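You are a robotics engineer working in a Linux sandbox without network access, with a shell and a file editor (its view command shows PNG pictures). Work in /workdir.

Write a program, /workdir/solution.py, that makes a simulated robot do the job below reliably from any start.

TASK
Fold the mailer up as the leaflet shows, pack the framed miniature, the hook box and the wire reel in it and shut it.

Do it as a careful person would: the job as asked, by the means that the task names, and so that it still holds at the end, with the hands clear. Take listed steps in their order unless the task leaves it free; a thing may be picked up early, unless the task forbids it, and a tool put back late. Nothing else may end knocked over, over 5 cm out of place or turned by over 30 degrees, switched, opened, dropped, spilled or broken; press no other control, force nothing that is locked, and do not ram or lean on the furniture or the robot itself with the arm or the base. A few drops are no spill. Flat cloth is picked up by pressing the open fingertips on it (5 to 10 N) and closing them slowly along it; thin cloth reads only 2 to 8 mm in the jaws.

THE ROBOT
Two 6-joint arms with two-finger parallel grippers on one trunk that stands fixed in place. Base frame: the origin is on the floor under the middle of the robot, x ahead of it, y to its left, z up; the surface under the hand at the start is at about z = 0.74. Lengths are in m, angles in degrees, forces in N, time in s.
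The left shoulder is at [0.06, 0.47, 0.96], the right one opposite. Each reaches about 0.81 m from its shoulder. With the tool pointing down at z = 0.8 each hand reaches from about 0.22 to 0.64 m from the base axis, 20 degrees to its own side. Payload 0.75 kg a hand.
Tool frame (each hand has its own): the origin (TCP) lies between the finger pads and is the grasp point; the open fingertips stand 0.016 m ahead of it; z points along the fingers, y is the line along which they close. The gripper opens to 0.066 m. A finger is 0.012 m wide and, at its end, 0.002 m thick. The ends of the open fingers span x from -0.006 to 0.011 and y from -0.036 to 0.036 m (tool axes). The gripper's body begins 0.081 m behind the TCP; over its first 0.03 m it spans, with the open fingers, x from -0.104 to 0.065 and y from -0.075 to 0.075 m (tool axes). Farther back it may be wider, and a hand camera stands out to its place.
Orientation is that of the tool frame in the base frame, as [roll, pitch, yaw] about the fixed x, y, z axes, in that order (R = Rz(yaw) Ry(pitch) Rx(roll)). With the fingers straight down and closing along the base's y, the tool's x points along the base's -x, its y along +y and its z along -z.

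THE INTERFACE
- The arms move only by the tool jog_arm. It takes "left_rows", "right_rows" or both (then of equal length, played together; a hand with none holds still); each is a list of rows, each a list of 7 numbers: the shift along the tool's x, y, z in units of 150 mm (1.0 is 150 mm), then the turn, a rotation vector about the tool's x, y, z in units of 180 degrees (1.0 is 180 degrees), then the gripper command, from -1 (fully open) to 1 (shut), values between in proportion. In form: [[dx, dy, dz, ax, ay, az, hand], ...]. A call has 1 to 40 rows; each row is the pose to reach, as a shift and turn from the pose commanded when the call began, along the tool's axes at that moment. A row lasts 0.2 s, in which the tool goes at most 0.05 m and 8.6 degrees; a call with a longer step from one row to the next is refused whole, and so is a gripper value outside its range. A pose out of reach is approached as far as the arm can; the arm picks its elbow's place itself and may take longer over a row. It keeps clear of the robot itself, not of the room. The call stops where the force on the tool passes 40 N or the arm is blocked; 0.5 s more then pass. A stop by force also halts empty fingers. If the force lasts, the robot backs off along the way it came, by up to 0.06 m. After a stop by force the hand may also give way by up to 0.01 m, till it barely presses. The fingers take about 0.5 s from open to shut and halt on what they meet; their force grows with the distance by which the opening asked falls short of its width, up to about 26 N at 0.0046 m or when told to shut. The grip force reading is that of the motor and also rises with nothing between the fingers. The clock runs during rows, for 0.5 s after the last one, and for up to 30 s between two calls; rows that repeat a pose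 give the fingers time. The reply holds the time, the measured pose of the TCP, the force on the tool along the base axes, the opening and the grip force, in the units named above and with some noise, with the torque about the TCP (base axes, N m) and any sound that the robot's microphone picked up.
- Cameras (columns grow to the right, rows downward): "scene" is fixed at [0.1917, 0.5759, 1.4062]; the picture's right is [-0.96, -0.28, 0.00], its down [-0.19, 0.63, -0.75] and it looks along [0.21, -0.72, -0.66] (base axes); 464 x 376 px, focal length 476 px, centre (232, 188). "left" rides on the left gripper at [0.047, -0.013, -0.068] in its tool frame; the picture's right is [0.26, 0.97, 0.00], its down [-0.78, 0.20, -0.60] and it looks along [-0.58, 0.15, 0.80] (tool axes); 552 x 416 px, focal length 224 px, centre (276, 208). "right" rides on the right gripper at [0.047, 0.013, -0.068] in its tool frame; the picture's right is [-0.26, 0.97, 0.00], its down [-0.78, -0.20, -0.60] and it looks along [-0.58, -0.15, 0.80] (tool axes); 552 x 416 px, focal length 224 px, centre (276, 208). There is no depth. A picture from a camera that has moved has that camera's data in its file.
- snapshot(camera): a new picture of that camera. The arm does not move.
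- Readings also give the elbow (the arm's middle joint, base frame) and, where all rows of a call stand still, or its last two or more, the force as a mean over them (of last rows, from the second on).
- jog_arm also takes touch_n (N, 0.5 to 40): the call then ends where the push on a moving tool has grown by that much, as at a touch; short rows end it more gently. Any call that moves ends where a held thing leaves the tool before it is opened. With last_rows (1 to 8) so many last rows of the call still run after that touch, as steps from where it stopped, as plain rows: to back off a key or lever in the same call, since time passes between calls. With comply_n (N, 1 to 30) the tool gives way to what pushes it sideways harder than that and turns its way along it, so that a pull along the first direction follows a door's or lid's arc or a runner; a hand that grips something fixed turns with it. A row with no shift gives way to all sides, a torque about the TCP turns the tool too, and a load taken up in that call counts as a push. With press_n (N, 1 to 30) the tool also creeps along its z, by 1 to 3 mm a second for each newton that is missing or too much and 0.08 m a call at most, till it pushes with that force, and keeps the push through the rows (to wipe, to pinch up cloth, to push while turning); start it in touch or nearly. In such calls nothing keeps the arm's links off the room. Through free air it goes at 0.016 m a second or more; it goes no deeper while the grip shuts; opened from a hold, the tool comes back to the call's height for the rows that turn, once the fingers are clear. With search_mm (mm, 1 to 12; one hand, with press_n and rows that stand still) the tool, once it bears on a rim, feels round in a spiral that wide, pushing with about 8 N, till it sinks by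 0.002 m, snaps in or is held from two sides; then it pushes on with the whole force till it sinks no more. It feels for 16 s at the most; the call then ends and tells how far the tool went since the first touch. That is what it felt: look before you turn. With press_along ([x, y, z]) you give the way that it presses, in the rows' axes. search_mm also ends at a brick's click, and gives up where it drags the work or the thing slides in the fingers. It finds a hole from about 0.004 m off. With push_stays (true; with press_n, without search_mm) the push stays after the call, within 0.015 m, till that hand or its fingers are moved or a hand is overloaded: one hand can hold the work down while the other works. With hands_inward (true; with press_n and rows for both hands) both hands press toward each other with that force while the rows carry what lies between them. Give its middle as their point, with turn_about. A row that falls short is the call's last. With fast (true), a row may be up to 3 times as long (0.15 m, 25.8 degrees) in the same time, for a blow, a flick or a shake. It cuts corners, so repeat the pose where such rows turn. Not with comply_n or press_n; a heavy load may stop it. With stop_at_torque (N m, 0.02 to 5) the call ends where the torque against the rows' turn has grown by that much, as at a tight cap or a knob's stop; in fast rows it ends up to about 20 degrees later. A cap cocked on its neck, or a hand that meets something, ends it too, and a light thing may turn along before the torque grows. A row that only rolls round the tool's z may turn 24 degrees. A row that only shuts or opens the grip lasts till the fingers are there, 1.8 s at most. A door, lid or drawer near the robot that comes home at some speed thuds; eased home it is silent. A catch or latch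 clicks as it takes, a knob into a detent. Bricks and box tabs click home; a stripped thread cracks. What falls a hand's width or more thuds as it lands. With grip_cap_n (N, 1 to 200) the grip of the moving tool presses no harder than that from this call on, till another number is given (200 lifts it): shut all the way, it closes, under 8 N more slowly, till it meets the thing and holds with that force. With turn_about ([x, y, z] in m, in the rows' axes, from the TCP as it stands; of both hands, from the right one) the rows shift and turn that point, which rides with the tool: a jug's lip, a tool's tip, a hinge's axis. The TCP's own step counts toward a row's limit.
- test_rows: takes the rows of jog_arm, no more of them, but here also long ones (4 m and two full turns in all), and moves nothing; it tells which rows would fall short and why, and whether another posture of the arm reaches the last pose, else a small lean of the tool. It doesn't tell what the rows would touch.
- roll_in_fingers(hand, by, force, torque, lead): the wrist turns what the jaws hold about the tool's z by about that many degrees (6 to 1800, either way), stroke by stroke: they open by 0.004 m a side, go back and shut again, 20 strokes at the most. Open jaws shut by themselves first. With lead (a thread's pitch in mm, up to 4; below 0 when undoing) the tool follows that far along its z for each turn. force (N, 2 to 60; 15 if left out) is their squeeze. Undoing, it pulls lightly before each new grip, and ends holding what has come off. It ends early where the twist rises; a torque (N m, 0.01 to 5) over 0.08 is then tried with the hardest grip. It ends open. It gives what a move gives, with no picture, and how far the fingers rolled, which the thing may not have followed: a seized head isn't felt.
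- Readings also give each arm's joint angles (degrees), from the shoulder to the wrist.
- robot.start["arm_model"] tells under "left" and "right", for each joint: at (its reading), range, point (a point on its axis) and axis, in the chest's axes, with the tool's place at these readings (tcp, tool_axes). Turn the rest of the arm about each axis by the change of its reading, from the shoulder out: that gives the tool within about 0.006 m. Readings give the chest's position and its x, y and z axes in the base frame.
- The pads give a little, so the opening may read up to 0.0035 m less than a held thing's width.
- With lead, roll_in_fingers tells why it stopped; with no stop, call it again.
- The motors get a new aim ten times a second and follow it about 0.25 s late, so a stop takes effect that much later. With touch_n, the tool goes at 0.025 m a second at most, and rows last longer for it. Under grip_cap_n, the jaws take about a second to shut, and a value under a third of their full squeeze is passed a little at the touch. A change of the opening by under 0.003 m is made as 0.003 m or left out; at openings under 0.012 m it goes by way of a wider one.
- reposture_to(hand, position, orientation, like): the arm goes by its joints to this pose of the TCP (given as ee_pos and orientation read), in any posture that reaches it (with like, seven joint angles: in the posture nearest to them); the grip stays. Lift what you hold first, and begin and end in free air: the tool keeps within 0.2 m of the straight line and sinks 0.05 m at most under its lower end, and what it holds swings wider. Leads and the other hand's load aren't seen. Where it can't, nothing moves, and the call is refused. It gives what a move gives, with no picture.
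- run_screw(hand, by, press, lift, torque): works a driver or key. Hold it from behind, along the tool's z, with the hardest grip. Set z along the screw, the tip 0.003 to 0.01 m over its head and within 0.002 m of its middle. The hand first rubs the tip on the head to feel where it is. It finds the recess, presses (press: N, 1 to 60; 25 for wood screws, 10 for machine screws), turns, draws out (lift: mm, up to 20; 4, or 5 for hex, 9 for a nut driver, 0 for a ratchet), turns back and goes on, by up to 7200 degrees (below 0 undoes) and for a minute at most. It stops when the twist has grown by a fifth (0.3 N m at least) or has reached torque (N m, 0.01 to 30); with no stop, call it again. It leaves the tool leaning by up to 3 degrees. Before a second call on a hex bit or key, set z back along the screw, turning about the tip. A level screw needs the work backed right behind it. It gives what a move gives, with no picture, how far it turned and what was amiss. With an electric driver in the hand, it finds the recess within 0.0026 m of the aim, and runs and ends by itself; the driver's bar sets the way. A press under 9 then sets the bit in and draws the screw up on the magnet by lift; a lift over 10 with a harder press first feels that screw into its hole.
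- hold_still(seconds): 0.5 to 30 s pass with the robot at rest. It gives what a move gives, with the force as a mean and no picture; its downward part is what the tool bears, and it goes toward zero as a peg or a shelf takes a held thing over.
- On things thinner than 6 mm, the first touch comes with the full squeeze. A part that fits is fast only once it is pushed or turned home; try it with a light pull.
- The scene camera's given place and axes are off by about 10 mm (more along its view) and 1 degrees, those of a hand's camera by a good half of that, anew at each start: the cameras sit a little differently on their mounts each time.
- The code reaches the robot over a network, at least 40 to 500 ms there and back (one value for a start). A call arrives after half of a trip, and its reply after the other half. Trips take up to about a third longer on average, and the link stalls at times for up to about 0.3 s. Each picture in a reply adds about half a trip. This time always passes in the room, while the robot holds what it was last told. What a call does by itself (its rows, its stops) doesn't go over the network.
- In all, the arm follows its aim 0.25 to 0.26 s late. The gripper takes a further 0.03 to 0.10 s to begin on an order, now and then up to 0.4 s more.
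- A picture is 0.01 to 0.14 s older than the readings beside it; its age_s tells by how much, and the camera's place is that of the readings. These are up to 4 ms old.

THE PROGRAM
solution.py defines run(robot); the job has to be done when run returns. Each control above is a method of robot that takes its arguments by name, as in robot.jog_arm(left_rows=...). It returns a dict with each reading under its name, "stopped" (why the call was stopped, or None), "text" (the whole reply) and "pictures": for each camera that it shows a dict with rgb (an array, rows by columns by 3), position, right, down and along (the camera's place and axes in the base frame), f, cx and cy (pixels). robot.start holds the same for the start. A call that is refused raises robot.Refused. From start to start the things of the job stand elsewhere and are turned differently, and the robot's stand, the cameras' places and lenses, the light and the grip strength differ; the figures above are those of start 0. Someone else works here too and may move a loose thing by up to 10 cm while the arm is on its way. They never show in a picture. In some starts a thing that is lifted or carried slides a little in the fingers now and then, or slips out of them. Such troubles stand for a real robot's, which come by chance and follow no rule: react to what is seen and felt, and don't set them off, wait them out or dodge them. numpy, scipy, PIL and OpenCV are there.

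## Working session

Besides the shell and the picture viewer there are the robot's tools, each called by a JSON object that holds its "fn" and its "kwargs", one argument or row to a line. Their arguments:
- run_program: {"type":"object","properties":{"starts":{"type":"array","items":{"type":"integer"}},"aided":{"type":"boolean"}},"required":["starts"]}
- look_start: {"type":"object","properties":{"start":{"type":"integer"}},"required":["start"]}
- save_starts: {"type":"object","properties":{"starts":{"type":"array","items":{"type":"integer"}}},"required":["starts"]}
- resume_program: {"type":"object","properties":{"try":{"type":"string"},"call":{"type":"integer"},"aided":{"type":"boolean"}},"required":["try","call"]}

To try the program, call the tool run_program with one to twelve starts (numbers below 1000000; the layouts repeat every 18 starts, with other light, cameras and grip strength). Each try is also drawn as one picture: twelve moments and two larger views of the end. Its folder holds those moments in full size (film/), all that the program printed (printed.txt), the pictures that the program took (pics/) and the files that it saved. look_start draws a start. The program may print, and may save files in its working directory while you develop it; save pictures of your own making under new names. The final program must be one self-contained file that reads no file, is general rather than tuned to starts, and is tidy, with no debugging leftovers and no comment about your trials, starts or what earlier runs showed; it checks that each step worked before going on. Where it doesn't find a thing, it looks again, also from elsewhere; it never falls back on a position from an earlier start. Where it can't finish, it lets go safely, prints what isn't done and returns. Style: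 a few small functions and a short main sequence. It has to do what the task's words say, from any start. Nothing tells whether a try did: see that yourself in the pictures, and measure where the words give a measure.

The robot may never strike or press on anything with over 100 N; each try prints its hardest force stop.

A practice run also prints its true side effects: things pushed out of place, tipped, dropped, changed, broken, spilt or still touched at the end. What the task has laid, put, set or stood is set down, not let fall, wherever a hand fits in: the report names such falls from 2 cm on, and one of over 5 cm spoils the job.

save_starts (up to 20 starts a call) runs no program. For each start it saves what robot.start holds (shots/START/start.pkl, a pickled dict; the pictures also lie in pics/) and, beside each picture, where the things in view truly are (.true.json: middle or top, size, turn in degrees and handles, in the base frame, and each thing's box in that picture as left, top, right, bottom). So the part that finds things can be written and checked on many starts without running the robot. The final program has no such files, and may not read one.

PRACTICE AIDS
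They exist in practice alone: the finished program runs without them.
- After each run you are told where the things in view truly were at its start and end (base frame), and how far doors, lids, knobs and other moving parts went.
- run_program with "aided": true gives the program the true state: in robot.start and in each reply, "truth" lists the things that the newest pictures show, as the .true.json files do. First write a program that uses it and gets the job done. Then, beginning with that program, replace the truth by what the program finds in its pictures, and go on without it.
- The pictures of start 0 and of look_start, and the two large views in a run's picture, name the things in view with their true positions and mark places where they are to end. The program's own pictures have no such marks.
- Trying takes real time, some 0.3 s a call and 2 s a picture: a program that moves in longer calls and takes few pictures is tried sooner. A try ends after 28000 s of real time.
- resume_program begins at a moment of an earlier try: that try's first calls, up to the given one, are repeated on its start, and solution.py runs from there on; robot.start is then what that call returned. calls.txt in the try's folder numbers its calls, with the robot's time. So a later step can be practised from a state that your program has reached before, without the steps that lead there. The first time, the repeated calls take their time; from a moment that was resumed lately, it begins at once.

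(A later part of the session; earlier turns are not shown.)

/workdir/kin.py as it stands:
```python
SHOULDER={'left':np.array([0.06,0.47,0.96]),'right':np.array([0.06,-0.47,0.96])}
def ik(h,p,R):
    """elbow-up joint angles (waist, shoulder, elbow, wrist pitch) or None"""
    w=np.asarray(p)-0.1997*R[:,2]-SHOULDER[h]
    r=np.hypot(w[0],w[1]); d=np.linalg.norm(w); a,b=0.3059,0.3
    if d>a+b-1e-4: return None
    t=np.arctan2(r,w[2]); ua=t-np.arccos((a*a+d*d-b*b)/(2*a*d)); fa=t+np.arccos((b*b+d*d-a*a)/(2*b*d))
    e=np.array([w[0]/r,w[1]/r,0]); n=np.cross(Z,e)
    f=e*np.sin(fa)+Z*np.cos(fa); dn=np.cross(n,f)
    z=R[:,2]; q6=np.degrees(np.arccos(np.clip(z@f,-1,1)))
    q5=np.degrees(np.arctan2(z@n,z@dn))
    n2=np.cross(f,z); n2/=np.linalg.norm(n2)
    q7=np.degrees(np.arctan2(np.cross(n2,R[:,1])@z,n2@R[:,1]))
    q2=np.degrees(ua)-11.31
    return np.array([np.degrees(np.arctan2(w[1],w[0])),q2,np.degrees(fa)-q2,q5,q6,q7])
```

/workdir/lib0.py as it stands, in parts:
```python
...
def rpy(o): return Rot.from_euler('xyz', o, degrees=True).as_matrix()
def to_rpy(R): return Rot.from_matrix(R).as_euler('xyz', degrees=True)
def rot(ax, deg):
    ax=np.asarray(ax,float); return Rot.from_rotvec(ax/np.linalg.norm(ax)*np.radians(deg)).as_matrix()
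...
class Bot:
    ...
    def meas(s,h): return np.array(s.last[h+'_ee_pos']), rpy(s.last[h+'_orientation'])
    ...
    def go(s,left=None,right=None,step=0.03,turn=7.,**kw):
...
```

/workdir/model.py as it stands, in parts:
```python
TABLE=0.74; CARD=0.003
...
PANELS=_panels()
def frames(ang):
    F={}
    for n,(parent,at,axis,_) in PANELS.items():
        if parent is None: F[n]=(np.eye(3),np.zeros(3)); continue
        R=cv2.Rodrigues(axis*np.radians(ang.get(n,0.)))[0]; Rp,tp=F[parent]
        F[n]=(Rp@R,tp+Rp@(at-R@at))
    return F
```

```bash
cd /workdir; cat > vis.py <<'EOF'
def _edge_points():
    out={}
    for n,(_,_,_,q) in PANELS.items():
        pts,tan=[],[]
        for a,b in zip(q,np.roll(q,-1,0)):
            L=np.linalg.norm(b-a); k=max(1,int(round(L/0.005)))
            for i in range(k): pts.append(a+(b-a)*(i+.5)/k); tan.append((b-a)/L)
        out[n]=np.array(pts),np.array(tan)
    return out
EDGES=_edge_points()
def cast(F,eye,d):
    """depth (in units of d) and panel number of the first panel that each ray meets"""
    best=np.full(len(d),np.inf); who=np.full(len(d),-1)
    for k,(n,(R,t)) in enumerate(F.items()):
        o=R.T@(eye-t); dl=d@R; q=PANELS[n][3]
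        s=-o[2]/np.where(abs(dl[:,2])<1e-9,1e-9,dl[:,2]); h=o[:2]+s[:,None]*dl[:,:2]
        e=np.roll(q,-1,0)-q; nrm=np.c_[e[:,1],-e[:,0]]
        hit=(s>0)&(s<best)&np.all(h@nrm.T<=np.sum(q[:,:2]*nrm,1),1)
        best[hit]=s[hit]; who[hit]=k
    return best,who
def project(pic,Rc,c,P):
    q=(P-c)@Rc; z=np.maximum(q[:,2:],1e-3)
    return q[:,:2]/z*pic['f']+[pic['cx']-.5,pic['cy']-.5]
def rays(pic,Rc,uv):
    return np.c_[(uv-[pic['cx']-.5,pic['cy']-.5])/pic['f'],np.ones(len(uv))]@Rc.T
def outline(pic,Rc,c,ang):
    """visible outline points against the background: panel, local point, pixel, outward normal"""
    F=frames(ang); names,loc,P,T,N,O=[],[],[],[],[],[]
    for k,(n,(R,t)) in enumerate(F.items()):
        p,tan=EDGES[n]; names+=[k]*len(p); loc.append(p); P.append(p@R.T+t); T.append(tan@R.T); N.append(np.tile(R[:,2],(len(p),1)))
    names=np.array(names); loc,P,T,N=map(np.vstack,(loc,P,T,N))
    uv=project(pic,Rc,c,P); tn=project(pic,Rc,c,P+T*1e-3)-uv; tn/=np.linalg.norm(tn,axis=1,keepdims=True)+1e-12
    nrm=np.c_[tn[:,1],-tn[:,0]]
    nrm*=np.sign(np.sum(nrm*(project(pic,Rc,c,P+np.cross(T,N)*1e-3)-uv),1))[:,None]
    side=np.sign(np.sum(nrm*(project(pic,Rc,c,P+N*1e-3)-uv),1))*CARD/2
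    loc=loc.copy(); loc[:,2]=side; P=P+N*side[:,None]; uv=project(pic,Rc,c,P)
    h,w=pic['rgb'].shape[:2]
    ok=((P-c)@Rc[:,2]>0.03)&(uv[:,0]>3)&(uv[:,0]<w-4)&(uv[:,1]>3)&(uv[:,1]<h-4)
    for off in (1.5,4): ok&=cast(F,c,rays(pic,Rc,uv+off*nrm))[1]<0
    return names[ok],loc[ok],P[ok],uv[ok],nrm[ok]
def find_edges(pic,uv,nrm,reach):
    """offset along each normal to the nearest step from card to table, and whether there is one"""
    s=np.arange(-reach-3,reach+3.01,0.5); tan=np.c_[-nrm[:,1],nrm[:,0]]
    img=pic['rgb'].astype('f4'); prof=0
    for a in (-1,0,1):
        q=(uv+a*tan)[:,None]+s[None,:,None]*nrm[:,None]
        prof=prof+cv2.remap(img,q[...,0].astype('f4'),q[...,1].astype('f4'),cv2.INTER_LINEAR,borderMode=cv2.BORDER_REPLICATE)/3
    k=prof[...,0]-prof[...,1]; hue=k/(prof[...,0]+prof[...,1]+10)
    g=(k[:,3:-9]+k[:,4:-8]+k[:,5:-7]-k[:,7:-5]-k[:,8:-4]-k[:,9:-3])/3
    good=(hue[:,:-12]-hue[:,12:]>0.08)&(prof[:,:-12,0]>1.15*prof[:,12:,0])&(prof[:,12:,1]>0.93*prof[:,12:,0])&(prof[:,12:,1]>0.25*prof[:,:-12,1])
    peak=np.zeros_like(good); peak[:,1:-1]=(g[:,1:-1]>=g[:,:-2])&(g[:,1:-1]>g[:,2:])
    sc=np.where(good&peak&(g>5),g/(1+(s[6:-6]/reach)**2),0); i=np.clip(sc.argmax(1),1,g.shape[1]-2); r=np.arange(len(uv))
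    a,b,cc=g[r,i-1],g[r,i],g[r,i+1]
    return s[6:-6][i]+0.25*(a-cc)/np.minimum(a-2*b+cc,-1e-6),sc.max(1)>0
EOF
cat > calib0.py <<'EOF'
exec(open('/workdir/lib0.py').read()); exec(open('/workdir/kin.py').read()); exec(open('/workdir/model.py').read()); exec(open('/workdir/vis.py').read())
from scipy.optimize import least_squares
import sys
def fitcam(pic,Rc,c,ang={},reaches=(30,30,20,20,12,12,6,4,3,3)):
    for reach in reaches:
        nm,loc,P,uv,nrm=outline(pic,Rc,c,ang)
        d,ok=find_edges(pic,uv,nrm,reach)
        if ok.sum()<30: return None
        P,tg,nr=P[ok],(uv+d[:,None]*nrm)[ok],nrm[ok]
        def res(x): return np.r_[np.sum((project(pic,Rc@Rot.from_rotvec(x[:3]).as_matrix(),c+x[3:6],P)-tg)*nr,1)+x[6], x[3:6]*(reach*30),x[6]*reach]
        s=least_squares(res,np.zeros(7),loss='cauchy',f_scale=reach/6,x_scale=[.01]*3+[.003]*3+[1])
        Rc=Rc@Rot.from_rotvec(s.x[:3]).as_matrix(); c=c+s.x[3:6]
    r=s.fun[:-4]
    return Rc,c,(len(uv),int((abs(r)<1).sum()),np.sqrt(np.mean(r[abs(r)<1]**2)),s.x[6]),(nm[ok],loc[ok],r,nr,P)
def truepose(T):
    pts={'mailer':(0,0),'mailer back wall':(85.8,0),'mailer front wall':(-85.2,0)}
    for sd,s in (('left',1),('right',-1)):
        for n,(x,y) in {'back ear':(84.2,123.8),'front ear':(-84.1,123.8),'inner wall':(0,204.15),'lid wing':(169.8,115.1),'outer wall':(0,135),'wall top':(0,169.8)}.items(): pts[f'mailer {sd} {n}']=(x,s*y)
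    A=np.array([pts[n] for n in pts if n in T])/1000; B=np.array([T[n]['centre'][:2] for n in pts if n in T])
    a,b=A-A.mean(0),B-B.mean(0); th=np.arctan2(np.sum(a[:,0]*b[:,1]-a[:,1]*b[:,0]),np.sum(a*b))
    R=rot(Z,np.degrees(th)); return R,np.r_[B.mean(0)-R[:2,:2]@A.mean(0),0.7415]
def draw(pic,Rc,c,ang,scale=1):
    im=cv2.resize(pic['rgb'],None,fx=scale,fy=scale,interpolation=cv2.INTER_CUBIC)
    nm,loc,P,uv,nrm=outline(pic,Rc,c,ang)
    for u in uv: cv2.circle(im,tuple(int(round(v)) for v in (u+.5)*scale-.5),1,(255,0,0),-1)
    return im
if __name__=='__main__':
  for run in sys.argv[1:]:
    log,T,am=pickle.load(open(f'runs/{run}/log.pkl','rb'))
    Rm,tm=truepose(T); out=[]; ims=[]
    for h,pic,rd,cmd in log:
        Rc0=Rm.T@np.c_[pic['right'],pic['down'],pic['along']]; Rc0=Rot.from_matrix(Rc0).as_matrix(); c0=Rm.T@(pic['position']-tm)
        r=fitcam(pic,Rc0,c0)
        if r is None: print('none'); continue
        Rc,c,q,det=r
        Rt=Rm.T@rpy(rd[h+'_orientation']); pt=Rm.T@(np.array(rd[h+'_ee_pos'])-tm)
        dR=Rc@Rc0.T; tip=c+dR@(pt-c0)
        print(h,'n',q[:2],'rms %.2f bias %.2f'%q[2:],'dTCP(tool)',(Rt.T@(tip-pt)*1000).round(1),'dR(tool)',np.degrees(Rt.T@Rot.from_matrix(dR).as_rotvec()).round(1))
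        out.append((h,pic,rd,cmd,Rm@Rc,Rm@c+tm,q,det)); ims.append(draw(pic,Rc,c,{}))
    pickle.dump((out,am,Rm,tm),open(f'runs/{run}/fit.pkl','wb'))
EOF
time python3 calib0.py 004_start0
```

```text
left n (263, 176) rms 0.36 bias 0.30 dTCP(tool) [4.3 6.6 1.7] dR(tool) [0.3 3.1 2.7]
left n (284, 192) rms 0.33 bias 0.31 dTCP(tool) [3.3 7.3 2.5] dR(tool) [0.1 3.  2.7]
left n (283, 202) rms 0.38 bias -0.02 dTCP(tool) [-1.3 13.1  5.7] dR(tool) [-1.8  0.8  2.7]
left n (288, 203) rms 0.31 bias 0.06 dTCP(tool) [1.2 3.  1.8] dR(tool) [1.9 2.8 3. ]
left n (227, 142) rms 0.34 bias -0.09 dTCP(tool) [0.4 8.7 5.1] dR(tool) [-1.1  2.4  3.2]
left n (279, 166) rms 0.34 bias 0.20 dTCP(tool) [ 0.1 10.4  2.7] dR(tool) [-1.   2.4  3.1]
left n (233, 150) rms 0.27 bias -0.08 dTCP(tool) [ 0.5 10.2  5.3] dR(tool) [-0.9  2.3  3.5]
left n (270, 170) rms 0.32 bias 0.06 dTCP(tool) [2.2 7.1 2.6] dR(tool) [0.3 2.8 3.6]
left n (280, 191) rms 0.31 bias 0.08 dTCP(tool) [0.9 5.6 2.1] dR(tool) [0.2 2.8 3.5]
left n (313, 224) rms 0.26 bias -0.22 dTCP(tool) [-2.7  0.3  4.6] dR(tool) [2.8 1.4 3.7]
left n (231, 142) rms 0.36 bias -0.22 dTCP(tool) [-3.5 10.5  4.9] dR(tool) [-1.6  0.8  3.5]
left n (261, 147) rms 0.32 bias -0.05 dTCP(tool) [-0.3  1.8  4.5] dR(tool) [2.  2.6 3.7]
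left n (237, 140) rms 0.40 bias 0.34 dTCP(tool) [-8.   8.   2.3] dR(tool) [-1.7 -0.5  2.8]
left n (194, 120) rms 0.30 bias -0.13 dTCP(tool) [-4.2  9.7  2.2] dR(tool) [-1.8  1.2  3.2]
left n (203, 131) rms 0.28 bias -0.04 dTCP(tool) [3.2 4.5 1.4] dR(tool) [1.2 3.  3.1]
left n (175, 111) rms 0.39 bias 0.04 dTCP(tool) [-9.2  5.1  2.2] dR(tool) [-0.9 -1.6  2.9]
right n (177, 105) rms 0.29 bias 0.89 dTCP(tool) [ 1.3 -1.1 -4.4] dR(tool) [2.8 2.2 3.9]
right n (291, 208) rms 0.29 bias 0.35 dTCP(tool) [  1.5   1.  -11.6] dR(tool) [-0.5 -4.3  2.3]
right n (246, 163) rms 0.36 bias 0.32 dTCP(tool) [11.6  0.7  1.5] dR(tool) [-3.1  1.8  3. ]
right n (172, 102) rms 0.30 bias 0.75 dTCP(tool) [ 1.  -0.7 -4.7] dR(tool) [2.7 2.3 3.7]
right n (271, 161) rms 0.38 bias 0.62 dTCP(tool) [ 9.2 -0.4 -3.9] dR(tool) [-3.2  0.3  3.5]
right n (256, 149) rms 0.30 bias 0.41 dTCP(tool) [  7.4   4.9 -13.6] dR(tool) [-1.1  3.9  2.4]
right n (189, 127) rms 0.30 bias 0.34 dTCP(tool) [ 2.  -1.6 -5.5] dR(tool) [2.3 3.  2.9]
right n (248, 154) rms 0.33 bias 0.51 dTCP(tool) [-0.9 -2.6 -4.1] dR(tool) [2.3 2.7 3.5]
right n (226, 149) rms 0.37 bias 0.34 dTCP(tool) [ 1.2 -0.7 -5.2] dR(tool) [1.  2.  4.3]
right n (203, 152) rms 0.41 bias -0.08 dTCP(tool) [12.  -0.6  3.1] dR(tool) [-2.6  1.8  3.6]
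right n (180, 122) rms 0.37 bias 0.51 dTCP(tool) [-2.5 -4.2 -0.6] dR(tool) [3.4 1.9 3.1]
right n (264, 143) rms 0.33 bias 0.89 dTCP(tool) [  1.7   3.1 -11.9] dR(tool) [-2.6  2.2  3.7]
right n (189, 118) rms 0.45 bias 0.44 dTCP(tool) [  4.9   7.5 -13.1] dR(tool) [-1.8  3.2  3.3]
right n (236, 148) rms 0.30 bias 0.34 dTCP(tool) [14.8  5.3 -2.5] dR(tool) [-1.8 -0.3  5.3]
right n (189, 86) rms 0.24 bias -2.15 dTCP(tool) [ 4.9  0.1 -1.5] dR(tool) [-2.5  1.1  4.1]
right n (272, 177) rms 0.35 bias 0.35 dTCP(tool) [ 8.4 -0.4 -4.7] dR(tool) [-2.7 -0.3  4.2]
real	0m3.477s
user	0m3.419s
sys	0m0.152s
```

```bash
cd /workdir; python3 calib0.py 004_start2 | cut -c1-100 | awk 'NR%4==0'; cat > calib1.py <<'EOF'
exec(open('/workdir/calib0.py').read().split("if __name__")[0])
J=[0,1,3,4,5,6]
def chain(am,q):
    R=np.eye(3);t=np.zeros(3);ax=[];pt=[]
    for j in J:
        a=np.array(am['axis'][j]);a/=np.linalg.norm(a);p=np.array(am['point'][j])+[0,0,.96]
        ax.append(R@a);pt.append(R@p+t)
        Rj=rot(a,q[j]-am['at'][j]); t=t+R@(p-Rj@p); R=R@Rj
    return np.array(ax),np.array(pt),R@(np.array(am['tcp'])+[0,0,.96])+t,R
def gravity(ax,pt,tcp,Rt):
    # masses: upper arm, forearm(2), wrist, gripper
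    coms=[(1,0.79,pt[1]+(pt[2]-pt[1])*0.68),(2,0.32,pt[2]+(pt[4]-pt[2])*0.35),(3,0.41,pt[2]+(pt[4]-pt[2])*0.84),(4,0.115,pt[4]+Rt[:,2]*0.047),(5,0.6,pt[4]+Rt[:,2]*0.105-Rt[:,0]*0.02)]
    return np.array([sum(np.cross(c-pt[j],[0,0,-9.81*m])@ax[j] for k,m,c in coms if k>=j) for j in range(6)])
if __name__=='__main__':
  for run in sys.argv[1:]:
    out,AM,Rm,tm=pickle.load(open(f'runs/{run}/fit.pkl','rb'))
    for h in ('left','right'):
        D=[o for o in out if o[0]==h and o[6][1]>0.55*o[6][0]]
        rows=[]
        for _,pic,rd,cmd,Rc,c,q,det in D:
            ax,pt,tcp,_=chain(AM[h],rd[h+'_joint angles']); Rt=rpy(rd[h+'_orientation']); p=np.array(rd[h+'_ee_pos'])
            Rc0=Rot.from_matrix(np.c_[pic['right'],pic['down'],pic['along']]).as_matrix()
            dR=Rc@Rc0.T; tip=c+dR@(p-pic['position'])
            y=np.r_[tip-p,Rot.from_matrix(dR).as_rotvec()]
            Jm=np.array([np.r_[np.cross(a,p-o),a] for a,o in zip(ax,pt)]).T
            cam=np.block([[Rt,np.zeros((3,3))],[np.zeros((3,3)),Rt]])
            rows.append((y,Jm,cam,gravity(ax,pt,p,Rt),np.radians(np.array(rd[h+'_joint angles'])[J]),np.linalg.norm(tcp-p),p))
        W=np.array([1000]*3+[180/np.pi*3]*3)
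        for name,f in [('off',lambda r:np.c_[r[1],r[2]]),('off+lin',lambda r:np.c_[r[1],r[2],(r[1]*r[3])[:,1:]]),
                       ('off+sign',lambda r:np.c_[r[1],r[2],(r[1]*np.tanh(r[3]/0.05))[:,3:]]),
                       ('off+lin+sign',lambda r:np.c_[r[1],r[2],(r[1]*r[3])[:,1:],(r[1]*np.tanh(r[3]/0.05))[:,3:]])]:
            A=np.vstack([f(r)*W[:,None] for r in rows]); y=np.concatenate([r[0]*W for r in rows])
            x=np.linalg.lstsq(np.r_[A,np.eye(A.shape[1])*10],np.r_[y,np.zeros(A.shape[1])],rcond=None)[0]
            e=(A@x-y).reshape(-1,6)
            print(run,h,len(rows),name,'rms mm',e[:,:3].std(0).round(1),'deg',(e[:,3:].std(0)/3).round(2),'\n    off',np.degrees(x[:6]).round(1),'cam',(x[6:9]*1e3).round(1),np.degrees(x[9:12]).round(1),'rest',np.degrees(x[12:]).round(2))
        print('fk err',max(r[5] for r in rows))
EOF
python3 calib1.py 004_start0 004_start2
```

```text
left n (235, 157) rms 0.41 bias 1.35 dTCP(tool) [-9.5  1.4  4.9] dR(tool) [-3.3 -3.2 -4.2]
left n (223, 126) rms 0.40 bias -0.07 dTCP(tool) [-3.6  6.2  7.8] dR(tool) [-3.2  2.1 -1.7]
left n (269, 166) rms 0.32 bias 0.04 dTCP(tool) [1.2 2.  7.1] dR(tool) [-0.9  3.5 -1.1]
left n (310, 217) rms 0.26 bias -0.09 dTCP(tool) [-4.  -7.8  9.9] dR(tool) [ 3.1  2.1 -1.3]
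right n (268, 166) rms 0.35 bias 0.27 dTCP(tool) [-4.9 -2.4  4. ] dR(tool) [-1.1  0.3  2.6]
right n (184, 118) rms 0.37 bias 0.13 dTCP(tool) [-5.8 -2.   2.4] dR(tool) [-1.2 -0.2  2.4]
right n (165, 103) rms 0.33 bias 0.67 dTCP(tool) [-7.9 -3.6  3.1] dR(tool) [ 1.  -0.2  2.3]
right n (193, 124) rms 0.28 bias 0.35 dTCP(tool) [-8.7 -4.8  3.8] dR(tool) [0.9 0.1 2.3]
004_start0 left 16 off rms mm [0.5 1.  1.2] deg [0.11 0.2  0.11] 
    off [-0.1  0.7 -1.2 -1.1  2.5 -2.7] cam [-2.9  3.7  2.1] [0.6 0.7 0.2] rest []
004_start0 left 16 off+lin rms mm [0.5 0.9 1.1] deg [0.16 0.17 0.08] 
    off [-0.1  1.3 -1.  -1.1  2.5 -2.6] cam [-2.6  3.8  1.4] [0.5 0.7 0.4] rest [-0.05 -0.1  -0.64  0.12  2.22]
004_start0 left 16 off+sign rms mm [0.5 0.9 1.2] deg [0.14 0.19 0.08] 
    off [-0.1  0.8 -1.2 -1.1  2.4 -2.7] cam [-2.6  3.7  1.9] [0.6 0.7 0.2] rest [-0.1   0.05  0.2 ]
004_start0 left 16 off+lin+sign rms mm [0.5 0.8 1.1] deg [0.16 0.17 0.08] 
    off [-0.1  1.3 -0.9 -1.1  2.5 -2.6] cam [-2.6  3.8  1.5] [0.5 0.7 0.3] rest [-0.05 -0.13 -0.61 -0.04  0.12  0.01  0.08  0.2 ]
fk err 0.0011153922920694866
004_start0 right 14 off rms mm [0.9 0.9 0.7] deg [0.12 0.3  0.17] 
    off [-1.7 -0.3  0.2  3.8  0.7 -0.1] cam [ 4.3  1.2 -3.5] [ 0.3 -0.1  0.4] rest []
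004_start0 right 14 off+lin rms mm [0.8 0.9 0.7] deg [0.14 0.26 0.18] 
    off [-1.7 -0.5  0.1  3.8  0.6 -0. ] cam [ 4.4  1.2 -4.1] [ 0.4 -0.1  0.4] rest [ 0.03  0.07 -0.44 -0.11 -4.26]
004_start0 right 14 off+sign rms mm [0.8 0.9 0.7] deg [0.13 0.27 0.17] 
    off [-1.7 -0.3  0.3  3.8  0.7 -0. ] cam [ 4.4  1.2 -3.9] [ 0.4 -0.1  0.4] rest [-0.09  0.01 -0.33]
004_start0 right 14 off+lin+sign rms mm [0.8 0.8 0.7] deg [0.18 0.25 0.18] 
    off [-1.7 -0.5  0.2  3.8  0.6  0. ] cam [ 4.4  1.1 -4.2] [ 0.4 -0.1  0.3] rest [ 0.03  0.05 -0.53 -1.99 -0.7   0.01  0.28 -0.31]
fk err 0.0006484338309060049
004_start2 left 15 off rms mm [0.9 1.8 1.7] deg [0.27 0.31 0.2 ] 
    off [ 0.3  0.8 -1.2 -3.2  2.4  2.4] cam [-5.4 -1.6  5.4] [-0.1  0.5 -1.5] rest []
004_start2 left 15 off+lin rms mm [0.9 1.6 1.2] deg [0.33 0.22 0.11] 
    off [ 0.3  2.2 -1.  -3.3  2.6  2.1] cam [-4.8 -1.7  4.4] [-0.1  0.4 -1.8] rest [-0.15 -0.18 -0.98  0.71  5.2 ]
004_start2 left 15 off+sign rms mm [1.1 1.6 1.7] deg [0.33 0.26 0.13] 
    off [ 0.3  0.9 -1.4 -3.3  2.4  2.2] cam [-4.8 -1.7  5.2] [-0.   0.6 -1.7] rest [-0.19  0.13  0.38]
004_start2 left 15 off+lin+sign rms mm [0.8 1.5 1.2] deg [0.33 0.23 0.12] 
    off [ 0.3  2.2 -0.6 -3.3  2.7  2.1] cam [-5.  -1.7  4.6] [-0.1  0.4 -1.8] rest [-0.14 -0.34 -1.66 -0.02  0.19  0.23  0.16  0.47]
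fk err 0.0006454158251216269
004_start2 right 15 off rms mm [0.9 1.1 1. ] deg [0.18 0.19 0.3 ] 
    off [-0.3  0.2 -0.7  0.7  1.2  0.7] cam [-6.9 -2.3  4.8] [-0.  -0.1  1.3] rest []
004_start2 right 15 off+lin rms mm [1.  0.9 0.9] deg [0.23 0.22 0.29] 
    off [-0.3 -0.1 -1.9  0.7  1.2  0.7] cam [-7.  -2.4  4.9] [ 0.  -0.1  1.3] rest [0.03 0.39 0.27 0.41 0.54]
004_start2 right 15 off+sign rms mm [0.9 1.1 1. ] deg [0.18 0.21 0.28] 
    off [-0.3  0.2 -0.7  0.7  1.3  0.6] cam [-7.  -2.4  5.1] [-0.  -0.2  1.4] rest [0.07 0.07 0.11]
004_start2 right 15 off+lin+sign rms mm [1.  0.9 0.9] deg [0.23 0.22 0.29] 
    off [-0.3 -0.1 -1.9  0.7  1.2  0.7] cam [-7.  -2.4  4.9] [ 0.  -0.1  1.3] rest [ 0.03  0.39  0.31  0.49 -0.47 -0.01 -0.01  0.09]
fk err 0.0008157675734761324
```

```bash
cd /workdir; cat > kin.py <<'EOF'
SHOULDER={'left':np.array([0.06,0.47,0.96]),'right':np.array([0.06,-0.47,0.96])}
UPPER,FORE,HAND,KINK=0.3059,0.3,0.1997,np.radians(11.31)
def _ry(a): c,s=np.cos(a),np.sin(a); return np.array([[c,0,s],[0,1,0],[-s,0,c]])
def _rz(a): c,s=np.cos(a),np.sin(a); return np.array([[c,-s,0],[s,c,0],[0,0,1]])
def fk(h,q):
    R=_rz(q[0]); Rf=R@_ry(q[1]+q[2]); Rt=Rf@_rz(q[3])@_ry(q[4])@_rz(q[5])
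    return SHOULDER[h]+UPPER*(R@_ry(q[1]+KINK))[:,2]+FORE*Rf[:,2]+HAND*Rt[:,2],Rt
def ikr(h,p,R):
    w=np.asarray(p)-HAND*R[:,2]-SHOULDER[h]; d=min(np.linalg.norm(w),UPPER+FORE-1e-6)
    t=np.arctan2(np.hypot(w[0],w[1]),w[2]); q0=np.arctan2(w[1],w[0])
    ua=t-np.arccos((UPPER**2+d*d-FORE**2)/(2*UPPER*d)); fa=t+np.arccos((FORE**2+d*d-UPPER**2)/(2*FORE*d))
    M=(_rz(q0)@_ry(fa)).T@R
    return np.array([q0,ua-KINK,fa-ua+KINK,np.arctan2(M[1,2],M[0,2]),np.arccos(np.clip(M[2,2],-1,1)),np.arctan2(M[2,1],-M[2,0])])
def ik(h,p,R): return np.degrees(ikr(h,p,R))
def loads(h,q):
    """gravity torque on each joint"""
    R=_rz(q[0]); Rf=R@_ry(q[1]+q[2]); Rw=Rf@_rz(q[3]); Rt=Rw@_ry(q[4])@_rz(q[5])
    el=UPPER*(R@_ry(q[1]+KINK))[:,2]; wr=el+FORE*Rf[:,2]
    m=np.array([0.79,0.73,0.115,0.6]); c=np.array([0.68*el,el+0.19*Rf[:,2],wr+0.047*Rt[:,2],wr+0.105*Rt[:,2]-0.02*Rt[:,0]])
    tq=lambda k,o,a:np.cross((m[k:,None]*(c[k:]-o)).sum(0),[0,0,-9.81])@a
    return np.array([0,tq(0,0*el,R[:,1]),tq(1,el,R[:,1]),tq(2,wr,Rf[:,2]),tq(2,wr,Rw[:,1]),tq(3,wr,Rt[:,2])])
EOF
cat > calib2.py <<'EOF'
exec(open('/workdir/calib0.py').read().split("if __name__")[0])
def campose(h,x,o,mode):
    q,tau,Rtc,ptc=o
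    dq=x[:6].copy()
    if mode>=1: dq[1:]+=x[13:18]*tau[1:]
    if mode>=2: dq[3:]+=x[18:21]*np.tanh(tau[3:]/0.02)
    p,R=fk(h,q+dq)
    return R@Rot.from_rotvec(x[9:12]).as_matrix()@Rtc,p+R@(ptc+x[6:9])
if __name__=='__main__':
  res={}
  for run in sys.argv[1:]:
    out,AM,Rm,tm=pickle.load(open(f'runs/{run}/fit.pkl','rb'))
    for h in ('left','right'):
        D=[o for o in out if o[0]==h]; obs=[]
        for _,pic,rd,cmd,Rc,c,q,det in D:
            Rt=rpy(rd[h+'_orientation']); p=np.array(rd[h+'_ee_pos'])
            Rc0=Rot.from_matrix(np.c_[pic['right'],pic['down'],pic['along']]).as_matrix()
            s=1 if h=='left' else -1
            Rtc=Rt.T@Rc0; ptc=Rt.T@(pic['position']-p); obs.append([None,None,Rtc,ptc,Rc0,pic['position']])
        Rtc=Rot.from_matrix([o[2] for o in obs]).mean().as_matrix(); ptc=np.mean([o[3] for o in obs],0)
        if run==sys.argv[1]: print(h,Rtc.round(4).tolist(),ptc.round(5))
        O=[]
        for o in obs:
            Rt=o[4]@Rtc.T; q=ikr(h,o[5]-Rt@ptc,Rt); O.append((q,loads(h,q),Rtc,ptc))
        for mode in (0,1,2):
          x=np.zeros(21)
          for reach in (20,12,8,5,3,3):
            E=[]
            for d,o in zip(D,O):
                Rc,c=campose(h,x,o,mode)
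                if reach>=12: Rc,c=d[4],d[5]
                nm,loc,P,uv,nrm=outline(d[1],Rm.T@Rc,Rm.T@(c-tm),{}); dd,ok=find_edges(d[1],uv,nrm,reach if reach<12 else 3)
                E.append((P[ok]@Rm.T+tm,(uv+dd[:,None]*nrm)[ok],nrm[ok]))
            def f(x):
                r=[np.sum((project(d[1],*campose(h,x,o,mode),P)-tg)*nr,1)+x[12] for d,o,(P,tg,nr) in zip(D,O,E)]
                return np.concatenate(r+[x[13:]*30])
            s=least_squares(f,x,loss='soft_l1' if reach>=12 else 'cauchy',f_scale=1,x_scale=0.01,max_nfev=8); x=s.x
          print(run,h,mode,'n',len(s.fun),'rms %.2f'%np.sqrt(np.mean(s.fun**2)),'off',np.degrees(x[:6]).round(1),'cam',(x[6:9]*1e3).round(1),np.degrees(x[9:12]).round(1),x[12].round(2),np.degrees(x[13:]).round(2))
          res[run,h,mode]=(x,Rtc,ptc,D[0][1])
  pickle.dump(res,open('cal.pkl','wb'))
EOF
time python3 calib2.py 004_start0 004_start2
```

```text
left [[0.2552, -0.7755, -0.5775], [0.9669, 0.2057, 0.1511], [0.0016, -0.5969, 0.8023]] [ 0.0471 -0.0127 -0.0673]
004_start0 left 0 n 2785 rms 0.75 off [ 0.2  0.4 -0.6  1.1  2.2  4.9] cam [-4.5  3.1  1.4] [ 0.7  0.7 -1.8] 0.23 [0. 0. 0. 0. 0. 0. 0. 0.]
004_start0 left 1 n 2793 rms 0.67 off [ 0.2  1.2 -0.9  1.1  2.4  3.5] cam [-3.8  3.7 -0.7] [ 0.6  0.7 -0.5] 0.24 [-0.04 -0.09 -0.52 -0.18  0.82  0.    0.    0.  ]
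004_start0 left 2 n 2795 rms 0.67 off [ 0.2  1.2 -0.8  1.1  2.4  3.7] cam [-3.8  3.5 -0.7] [ 0.6  0.7 -0.7] 0.23 [-0.04 -0.1  -0.51 -0.17  0.29 -0.01 -0.01  0.03]
right [[-0.2569, -0.7757, -0.5765], [0.9664, -0.2058, -0.1538], [0.0007, -0.5966, 0.8025]] [ 0.0478  0.013  -0.0673]
004_start0 right 0 n 2499 rms 0.75 off [-1.6 -0.4  0.   3.7  1.   3.4] cam [ 4.6 -0.8 -1.7] [ 0.4 -0.  -2.9] 0.23 [0. 0. 0. 0. 0. 0. 0. 0.]
004_start0 right 1 n 2493 rms 0.71 off [-1.6 -0.2 -0.1  3.7  0.8 -2.9] cam [ 3.1  5.  -3.5] [0.4 0.  3.5] 0.33 [ 0.    0.04 -0.49 -0.34 -4.38  0.    0.    0.  ]
004_start0 right 2 n 2496 rms 0.71 off [-1.6 -0.2 -0.2  3.7  0.8  0.8] cam [ 4.3  1.7 -3.7] [ 0.4  0.  -0.2] 0.31 [  0.     0.07  -0.53  -0.56 -13.71  -0.01   0.02   0.38]
004_start2 left 0 n 2796 rms 0.95 off [ -0.3   0.1  -0.1   3.    2.  -10.5] cam [-6.9  4.7  4.9] [0.1 0.6 6.8] 0.57 [0. 0. 0. 0. 0. 0. 0. 0.]
004_start2 left 1 n 2883 rms 0.80 off [-0.3  1.7 -0.5  3.   2.6 -3. ] cam [-6.7 -2.1  3.5] [-0.1  0.4 -0.8] 0.57 [-0.11 -0.21 -0.35  0.12  2.81  0.    0.    0.  ]
004_start2 left 2 n 2881 rms 0.78 off [-0.2  1.5 -0.2  3.   2.5 -3.4] cam [-6.9 -1.9  4. ] [-0.1  0.4 -0.3] 0.58 [-0.1  -0.27 -0.51 -0.14 -0.76  0.06  0.06  0.22]
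004_start2 right 0 n 2265 rms 0.61 off [-0.3 -0.1 -0.2  0.7  1.  -1.3] cam [-8.1 -0.2  5.2] [-0.1 -0.   3.2] 0.31 [0. 0. 0. 0. 0. 0. 0. 0.]
004_start2 right 1 n 2267 rms 0.60 off [-0.3  0.2 -0.4  0.7  1.   3.4] cam [-7.1 -3.4  4.9] [-0.1 -0.  -1.5] 0.31 [-0.03  0.03 -0.04 -0.23 -0.44  0.    0.    0.  ]
004_start2 right 2 n 2274 rms 0.61 off [-0.3  0.2 -0.2  0.7  1.1  4.6] cam [-7.  -4.2  4.9] [-0.1 -0.  -2.7] 0.32 [-0.02 -0.04 -0.04 -0.58 -2.06  0.    0.06  0.09]
real	0m12.713s
user	0m24.603s
sys	0m0.110s
```

```bash
cd /workdir; cat > /tmp/r.py <<'EOF'
exec(open('/workdir/calib0.py').read().split("if __name__")[0])
res=pickle.load(open('cal.pkl','rb')); rows=[]
for run in ('004_start0','004_start2'):
    ims=[]
    out=pickle.load(open(f'runs/{run}/fit.pkl','rb'))[0]
    for h in ('left','right'):
        x,Rtc,ptc,pic=res[run,h,1]
        img=np.median([o[1]['rgb'] for o in out if o[0]==h],0).astype('u1')
        Rc=Rot.from_rotvec(x[9:12]).as_matrix()@Rtc; c=ptc+x[6:9]
        im=np.clip((img[110:290,150:410]/255.)**0.6*255,0,255).astype('u1')
        im=cv2.resize(im,None,fx=3,fy=3,interpolation=cv2.INTER_CUBIC)
        for (R_,c_,col) in ((Rc,c,(255,0,0)),(Rtc,ptc,(0,0,255))):
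          for sy in (-1,1):
            for px in (-.006,.006):
                u=project(pic,R_,c_,np.array([[px,sy*.033,.016]]))[0]
                cv2.circle(im,tuple(int(v) for v in (u-[150,110]+.5)*3),2,col,-1)
        ims.append(im)
    rows.append(np.hstack(ims))
cv2.imwrite('v/a.png',np.vstack(rows)[...,::-1])
EOF
python3 /tmp/r.py
```

```text
(no output)
```

View /workdir/v/a.png

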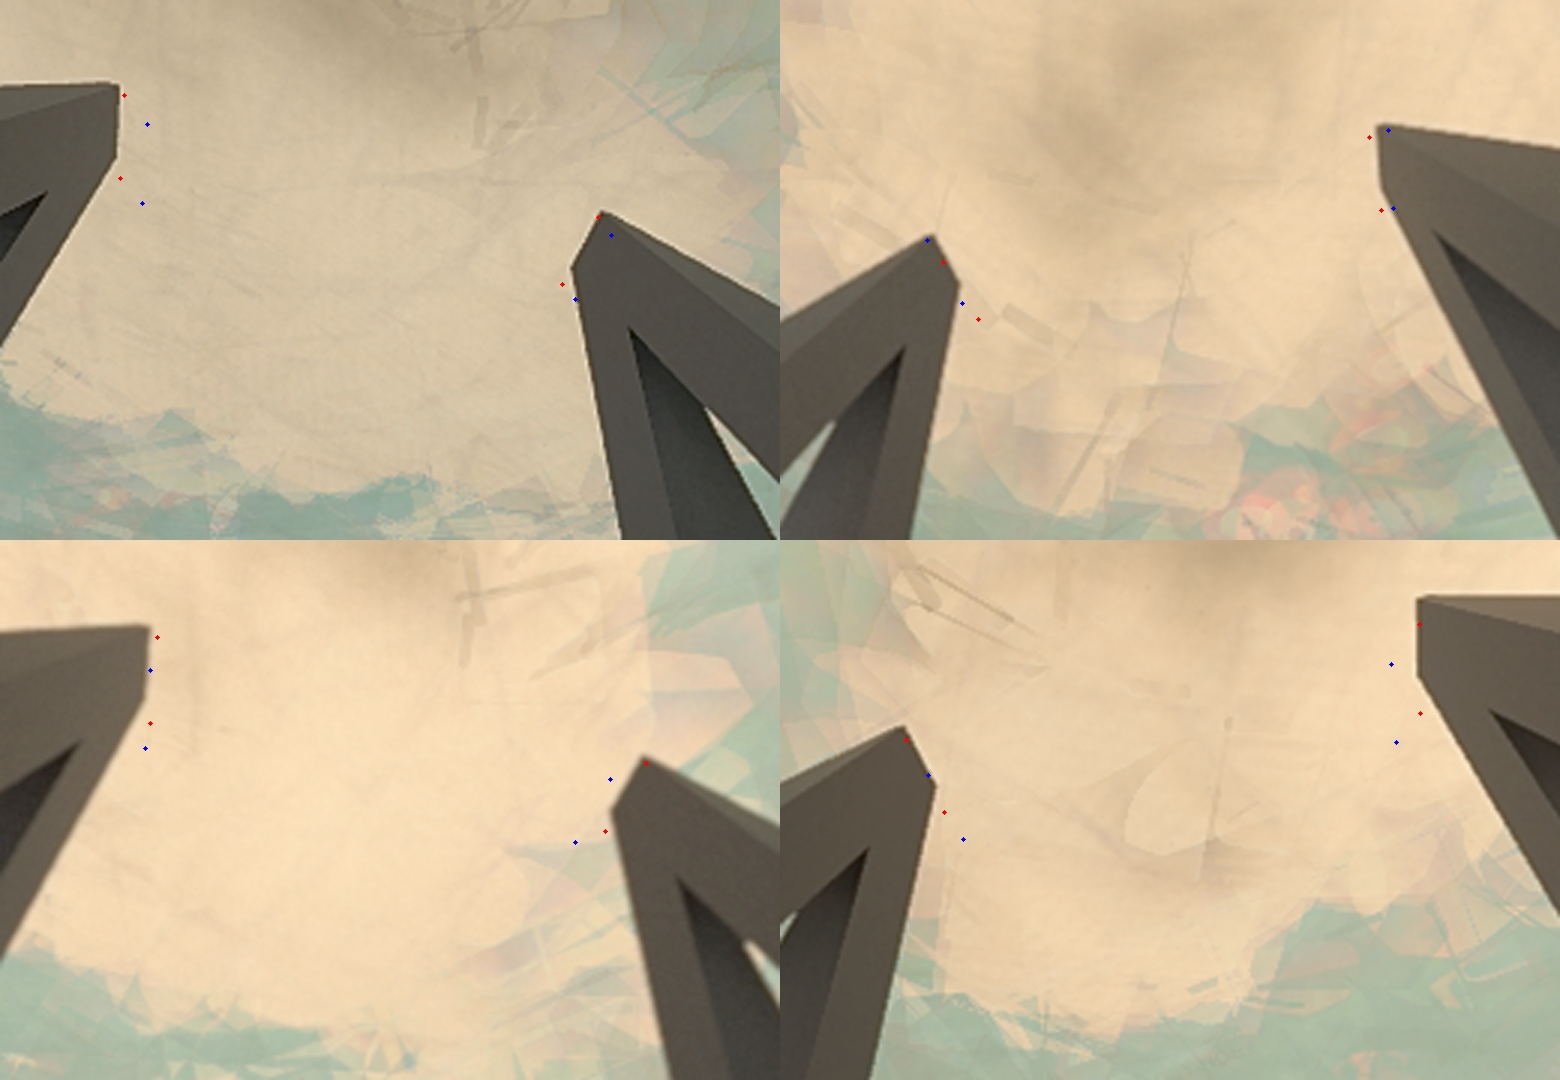

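```bash
cd /workdir; python3 - <<'EOF'
import pickle,numpy as np
res=pickle.load(open('cal.pkl','rb'))
s='CAL={\n'
for (run,h,m),(x,Rtc,ptc,pic) in res.items():
    if m==1: s+=f'({int(run.split("start")[1])},{h!r}):{np.round(x[:18],5).tolist()},\n'
open('cal.py','w').write(s+'}\n')
EOF
cat > lib1.py <<'EOF'
def unit(v): v=np.array(v,float); return v/np.linalg.norm(v)
def aim(z,y):
    """tool axes with the fingers along z, closing as nearly as may be along y"""
    z=unit(z); x=unit(np.cross(y,z)); return np.c_[x,np.cross(z,x),z]
def dirn(az,el): 
    az,el=np.radians([az,el]); return np.array([np.cos(az)*np.cos(el),np.sin(az)*np.cos(el),-np.sin(el)])
SHORT={'mailer front wall':'front','mailer back wall':'back','mailer lid':'lid','mailer tuck flap':'tuck'}
for sd,s_ in (('left','L'),('right','R')):
    for a_,b_ in (('outer wall','outer'),('wall top','top'),('inner wall','inner'),('front ear','fear'),('back ear','bear'),('lid wing','wing')): SHORT[f'mailer {sd} {a_}']=b_+s_
class Exp(Bot):
    def __init__(s,robot,start,M,state=None):
        super().__init__(robot); s.cal={h:np.array(CAL[start,h]) for h in ('left','right')}; s.Rm,s.tm=rot(Z,M[2]),np.array([M[0],M[1],TABLE])
        s.grip={h:float(np.clip(1-2*s.last[h+'_width']/0.066,-1,1)) for h in ('left','right')}
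        s.tip={h:np.array([0.003,0,0.016]) for h in ('left','right')}
    def dq(s,h,q):
        d=s.cal[h][:6].copy(); d[1:]+=s.cal[h][13:18]*loads(h,q)[1:]; return d
    def true(s,h):
        q=ikr(h,*s.meas(h)); p,R=fk(h,q+s.dq(h,q)); return s.Rm.T@(p+R@s.tip[h]-s.tm),s.Rm.T@R
    def tocmd(s,h,p,R):
        R=s.Rm@R; p=s.Rm@(np.array(p,float)/1000)+s.tm-R@s.tip[h]; q=ikr(h,p,R); qd=np.degrees(q)
        if qd[1]>69 or qd[2]<13 or not 10<qd[4]<124 or abs(qd[5])>170 or abs(qd[3])>170: print('LIMIT',h,qd.round())
        return fk(h,q-s.dq(h,q))
    def mv(s,L=None,R=None,tag='',**kw):
        a={h:[(*s.tocmd(h,w[0],w[1]),w[2] if len(w)>2 else None) for w in way] for h,way in (('left',L),('right',R)) if way}
        r=s.go(**a,**kw)
        if 'reach' in r['text']: print([l for l in r['text'].split('\n') if 'reach' in l])
        if tag: s.say(tag,list(a))
        return r
    def say(s,tag,hands=('left','right')):
        r=s.last
        print(tag,*[f"{h[0].upper()} {(s.true(h)[0]*1000).round(1)} F{(s.Rm.T@r[h+'_ft_force']).round(0)} w{r[h+'_width']*1000:.1f}" for h in hands],s.angles(r),*[l for l in r['text'].split('\n') if 'sound' in l or 'hear' in l or 'click' in l])
    def angles(s,r):
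        T={t['name']:t for t in r.get('truth',[])}; o=' '.join(f"{SHORT[n]}={T[n]['now']:.0f}" for n in SHORT if n in T and abs(T[n]['now'])>0.6)
        if 'mailer' in T:
            m=T['mailer']; o+=f" M{(s.Rm.T@(m['centre']-s.tm)*1000).round().astype(int).tolist()} {m['yaw']+90-to_rpy(s.Rm)[2]:.0f} t{m['tilt']}"
        return o
    def snap(s,*cams):
        for c in cams: r=s.r.snapshot(camera=c)
        print('   snap',cams,s.angles(r)); return r
EOF
cat > e4.py <<'EOF'
def run(robot):
    b=Exp(robot,2,(0.348,-0.009,4.0))
    RH=aim(dirn(90,60),[0,1,0]) ; RH=aim(dirn(90,60),[-1,0,0])
    b.mv(L=[((0,200,200),aim(dirn(-90,80),Y))],R=[((0,-60,100),RH,1)],tag='up')
    b.snap('scene')
    for z in (20,8,3,0,-4,-8): b.mv(R=[((0,-60,z),RH)],tag=f'R{z}')
    S=aim(dirn(-90,32),Z)
    b.tip['left']=np.array([0.003,-0.033,0.016])
    b.mv(L=[((0,255,60),S,-1)],tag='pre')
    for z in (15,5,0,-3): b.mv(L=[((0,250,z),S)],tag=f'L{z}')
    b.snap('left')
    for y in (240,234,230,226,220): b.mv(L=[((0,y,-2),S)],tag=f'y{y}')
    b.snap('left','scene')
    for z in (5,10,20): b.mv(L=[((0,220,z),S)],tag=f'z{z}')
    b.snap('left','scene')
EOF
cat lib0.py kin.py model.py cal.py lib1.py e4.py > solution.py
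```

```text
(no output)
```

{"fn": "run_program", "kwargs": {
  "starts": [2],
  "aided": true
}}

```text
start 2: the program ran to its end; ended at 32 s after 26 calls; force stops 0; side effects: mailer is still touched; picture: runs/005_start2/film.png
truly, at the start (base frame, m): mailer middle [0.348, -0.009, 0.741], turned -86.0 degrees; framed miniature middle [0.528, 0.241, 0.748], turned 60.0 degrees; mailer inside top [0.352, -0.008, 0.743], turned -86.0 degrees; hook box middle [0.414, -0.351, 0.748], turned -44.0 degrees; wire reel middle [0.52, -0.318, 0.748], turned -110.0 degrees; mailer right inner wall middle [0.363, -0.212, 0.741], turned to 0.0 degrees (shut 90.0, open 0.0); mailer right wall top middle [0.36, -0.178, 0.741], turned to 0.0 degrees (shut 90.0, open 0.0); mailer right outer wall middle [0.358, -0.143, 0.741], turned to -0.0 degrees (shut 90.0, open 0.0); mailer right back ear middle [0.441, -0.126, 0.741], turned to 0.0 degrees (shut 90.0, open 0.0); mailer right front ear middle [0.273, -0.138, 0.741], turned to -0.0 degrees (shut 90.0, open 0.0); mailer left outer wall middle [0.339, 0.126, 0.741], turned to -0.0 degrees (shut 90.0, open 0.0); mailer left back ear middle [0.423, 0.121, 0.741], turned to 0.0 degrees (shut 90.0, open 0.0); mailer right lid wing middle [0.525, -0.112, 0.741], turned to 0.0 degrees (shut 90.0, open 0.0); mailer left wall top middle [0.336, 0.161, 0.741], turned to 0.0 degrees (shut 90.0, open 0.0); mailer back wall middle [0.434, -0.003, 0.741], turned to -0.0 degrees (shut 90.0, open 0.0); mailer left front ear middle [0.255, 0.109, 0.741], turned to -0.0 degrees (shut 90.0, open 0.0)
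truly, at the end (base frame, m): mailer middle [0.35, -0.004, 0.741], turned -86.0 degrees; framed miniature middle [0.528, 0.241, 0.748], turned 60.0 degrees; mailer inside top [0.354, -0.004, 0.743], turned -86.0 degrees; hook box middle [0.414, -0.351, 0.748], turned -44.0 degrees; wire reel middle [0.52, -0.318, 0.748], turned -110.0 degrees; mailer right outer wall middle [0.36, -0.139, 0.741], turned to 0.0 degrees (shut 90.0, open 0.0); mailer right back ear middle [0.443, -0.122, 0.742], turned to 0.0 degrees (shut 90.0, open 0.0); mailer right wall top middle [0.362, -0.173, 0.742], turned to -0.0 degrees (shut 90.0, open 0.0); mailer back wall middle [0.436, 0.002, 0.741], turned to 0.0 degrees (shut 90.0, open 0.0); mailer right front ear middle [0.275, -0.133, 0.742], turned to 0.0 degrees (shut 90.0, open 0.0); mailer front wall middle [0.265, -0.01, 0.742], turned to 0.1 degrees (shut 90.0, open 0.0); mailer right inner wall middle [0.365, -0.208, 0.742], turned to -0.0 degrees (shut 90.0, open 0.0); mailer left inner wall middle [0.336, 0.2, 0.742], turned to -0.0 degrees (shut 90.0, open 0.0); mailer left wall top middle [0.339, 0.165, 0.742], turned to -0.0 degrees (shut 90.0, open 0.0); mailer left outer wall middle [0.341, 0.131, 0.742], turned to 0.2 degrees (shut 90.0, open 0.0); mailer right lid wing middle [0.528, -0.107, 0.741], turned to 0.0 degrees (shut 90.0, open 0.0)
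truly, parts that move: mailer right inner wall turns from 90 (shut) to 0 (open) degrees: 0 at the start, 0 to 0 on the way, -0 at the end; mailer right wall top turns from 90 (shut) to 0 (open) degrees: 0 at the start, 0 to 0 on the way, -0 at the end; mailer right outer wall turns from 90 (shut) to 0 (open) degrees: -0 at the start, -0 to -0 on the way, 0 at the end; mailer right back ear turns from 90 (shut) to 0 (open) degrees: 0 at the start, 0 to 0 on the way, 0 at the end; mailer right front ear turns from 90 (shut) to 0 (open) degrees: -0 at the start, -0 to -0 on the way, 0 at the end; mailer left outer wall turns from 90 (shut) to 0 (open) degrees: -0 at the start, -0 to 0.2 on the way, 0.2 at the end; mailer left back ear turns from 90 (shut) to 0 (open) degrees: 0 at the start, 0 to 0 on the way, 0 at the end; mailer right lid wing turns from 90 (shut) to 0 (open) degrees: 0 at the start, 0 to 0 on the way, 0 at the end
up L [ -1.4 199.6 198.3] F[ 2. -5.  1.] w66.0 R [  0.9 -65.5 100.3] F[-3. -3.  2.] w0.0  M[0, 0, 1] 0 t0
   snap ('scene',)  M[0, 0, 1] 0 t0
R20 R [  5.  -59.9  26.4] F[1. 1. 2.] w0.0  M[0, 0, 1] 0 t0
R8 R [  4.2 -60.2  12.7] F[ 1. -0.  2.] w0.0  M[0, 0, 1] 0 t0
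R3 R [  4.1 -60.3   7.5] F[ 0. -0.  4.] w0.0  M[0, 0, 1] 0 t0
R0 R [  4.  -59.9   6.8] F[-2. -3.  6.] w0.0  M[0, 1, 1] 0 t0
R-4 R [  4.4 -59.    6.5] F[-4. -6. 12.] w0.0  M[0, 2, 1] 0 t0
R-8 R [  5.7 -57.4   6.2] F[-6. -7. 17.] w0.0  M[1, 3, 1] 0 t0
['left hand out of reach, approached as far as the arm can: row 17 (row 17: joint 6 at its end (1 is at the shoulder); short by 0.006 m and 7.0 degrees)']
pre L [-20.1 212.8 122.2] F[-1. -1.  1.] w66.0  M[2, 4, 1] 0 t0
['left hand out of reach, approached as far as the arm can: row 1 (row 1: joint 6 at its end (1 is at the shoulder); short by 0.02 m and 0.0 degrees)']
L15 L [-20.8 212.4 119.9] F[-0. -0.  2.] w66.0  M[2, 4, 1] 0 t0
['left hand out of reach, approached as far as the arm can: row 1 (row 1: joint 6 at its end (1 is at the shoulder); short by 0.008 m and 0.0 degrees)']
L5 L [-21.2 212.5 118.4] F[-0. -0.  1.] w66.0  M[2, 4, 1] 0 t0
L0 L [-23.7 212.4 115.3] F[0. 1. 1.] w66.0  M[2, 4, 1] 0 t0
['left hand out of reach, approached as far as the arm can: row 1 (row 1: joint 6 at its end (1 is at the shoulder); short by 0.005 m and 0.0 degrees)']
L-3 L [-24.1 211.9 115.3] F[-0. -0.  3.] w66.0  M[2, 4, 1] 0 t0
   snap ('left',)  M[2, 4, 1] 0 t0
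y240 L [-20.4 208.5 109.6] F[-2.  2.  1.] w66.0  M[2, 5, 1] 0 t0
y234 L [-15.9 204.9 107.9] F[-2.  2.  1.] w66.0  M[2, 5, 1] 0 t0
y230 L [-12.5 202.4 107.2] F[-2.  2.  1.] w66.0  M[2, 5, 1] 0 t0
y226 L [ -9.9 200.1 106.4] F[-0.  2.  0.] w66.0  M[2, 5, 1] 0 t0
y220 L [ -5.2 196.3 104.1] F[-4.  3.  0.] w66.0  M[2, 5, 1] 0 t0
   snap ('left', 'scene')  M[2, 5, 1] 0 t0
z5 L [ -3.9 199.  104.1] F[-1.  0. -2.] w66.0  M[2, 5, 1] 0 t0
z10 L [ -1.7 201.  106.4] F[-1. -0. -2.] w66.0  M[2, 5, 1] 0 t0
z20 L [  2.7 204.8 113.7] F[ 1. -1. -2.] w66.0  M[2, 5, 1] 0 t0
   snap ('left', 'scene')  M[2, 5, 1] 0 t0
```

```bash
cd /workdir; cat > e4.py <<'EOF'
def run(robot):
    b=Exp(robot,2,(0.348,-0.009,4.0))
    RH=aim(dirn(90,65),[0,1,0])
    b.mv(L=[((0,200,200),aim(dirn(-90,80),Y))],R=[((0,-60,100),RH,1)],tag='up')
    b.snap('scene')
    for z in (20,0,-6): b.mv(R=[((0,-60-max(0,3-z)*0.4,z),RH)],tag=f'R{z}')
    S=aim(dirn(-90,32),Y)
    b.tip['left']=np.array([0.003,0.033,0.016])
    b.mv(L=[((0,255,60),S,-1)],tag='pre')
    for z in (15,5,0,-3): b.mv(L=[((0,250,z),S)],tag=f'L{z}')
    b.snap('left')
    for y in (240,234,230,226,220): b.mv(L=[((0,y,-2),S)],tag=f'y{y}')
    b.snap('left','scene')
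    for z in (5,10,20): b.mv(L=[((0,220,z),S)],tag=f'z{z}')
    b.snap('left','scene')
EOF
cat lib0.py kin.py model.py cal.py lib1.py e4.py > solution.py
```

```text
(no output)
```

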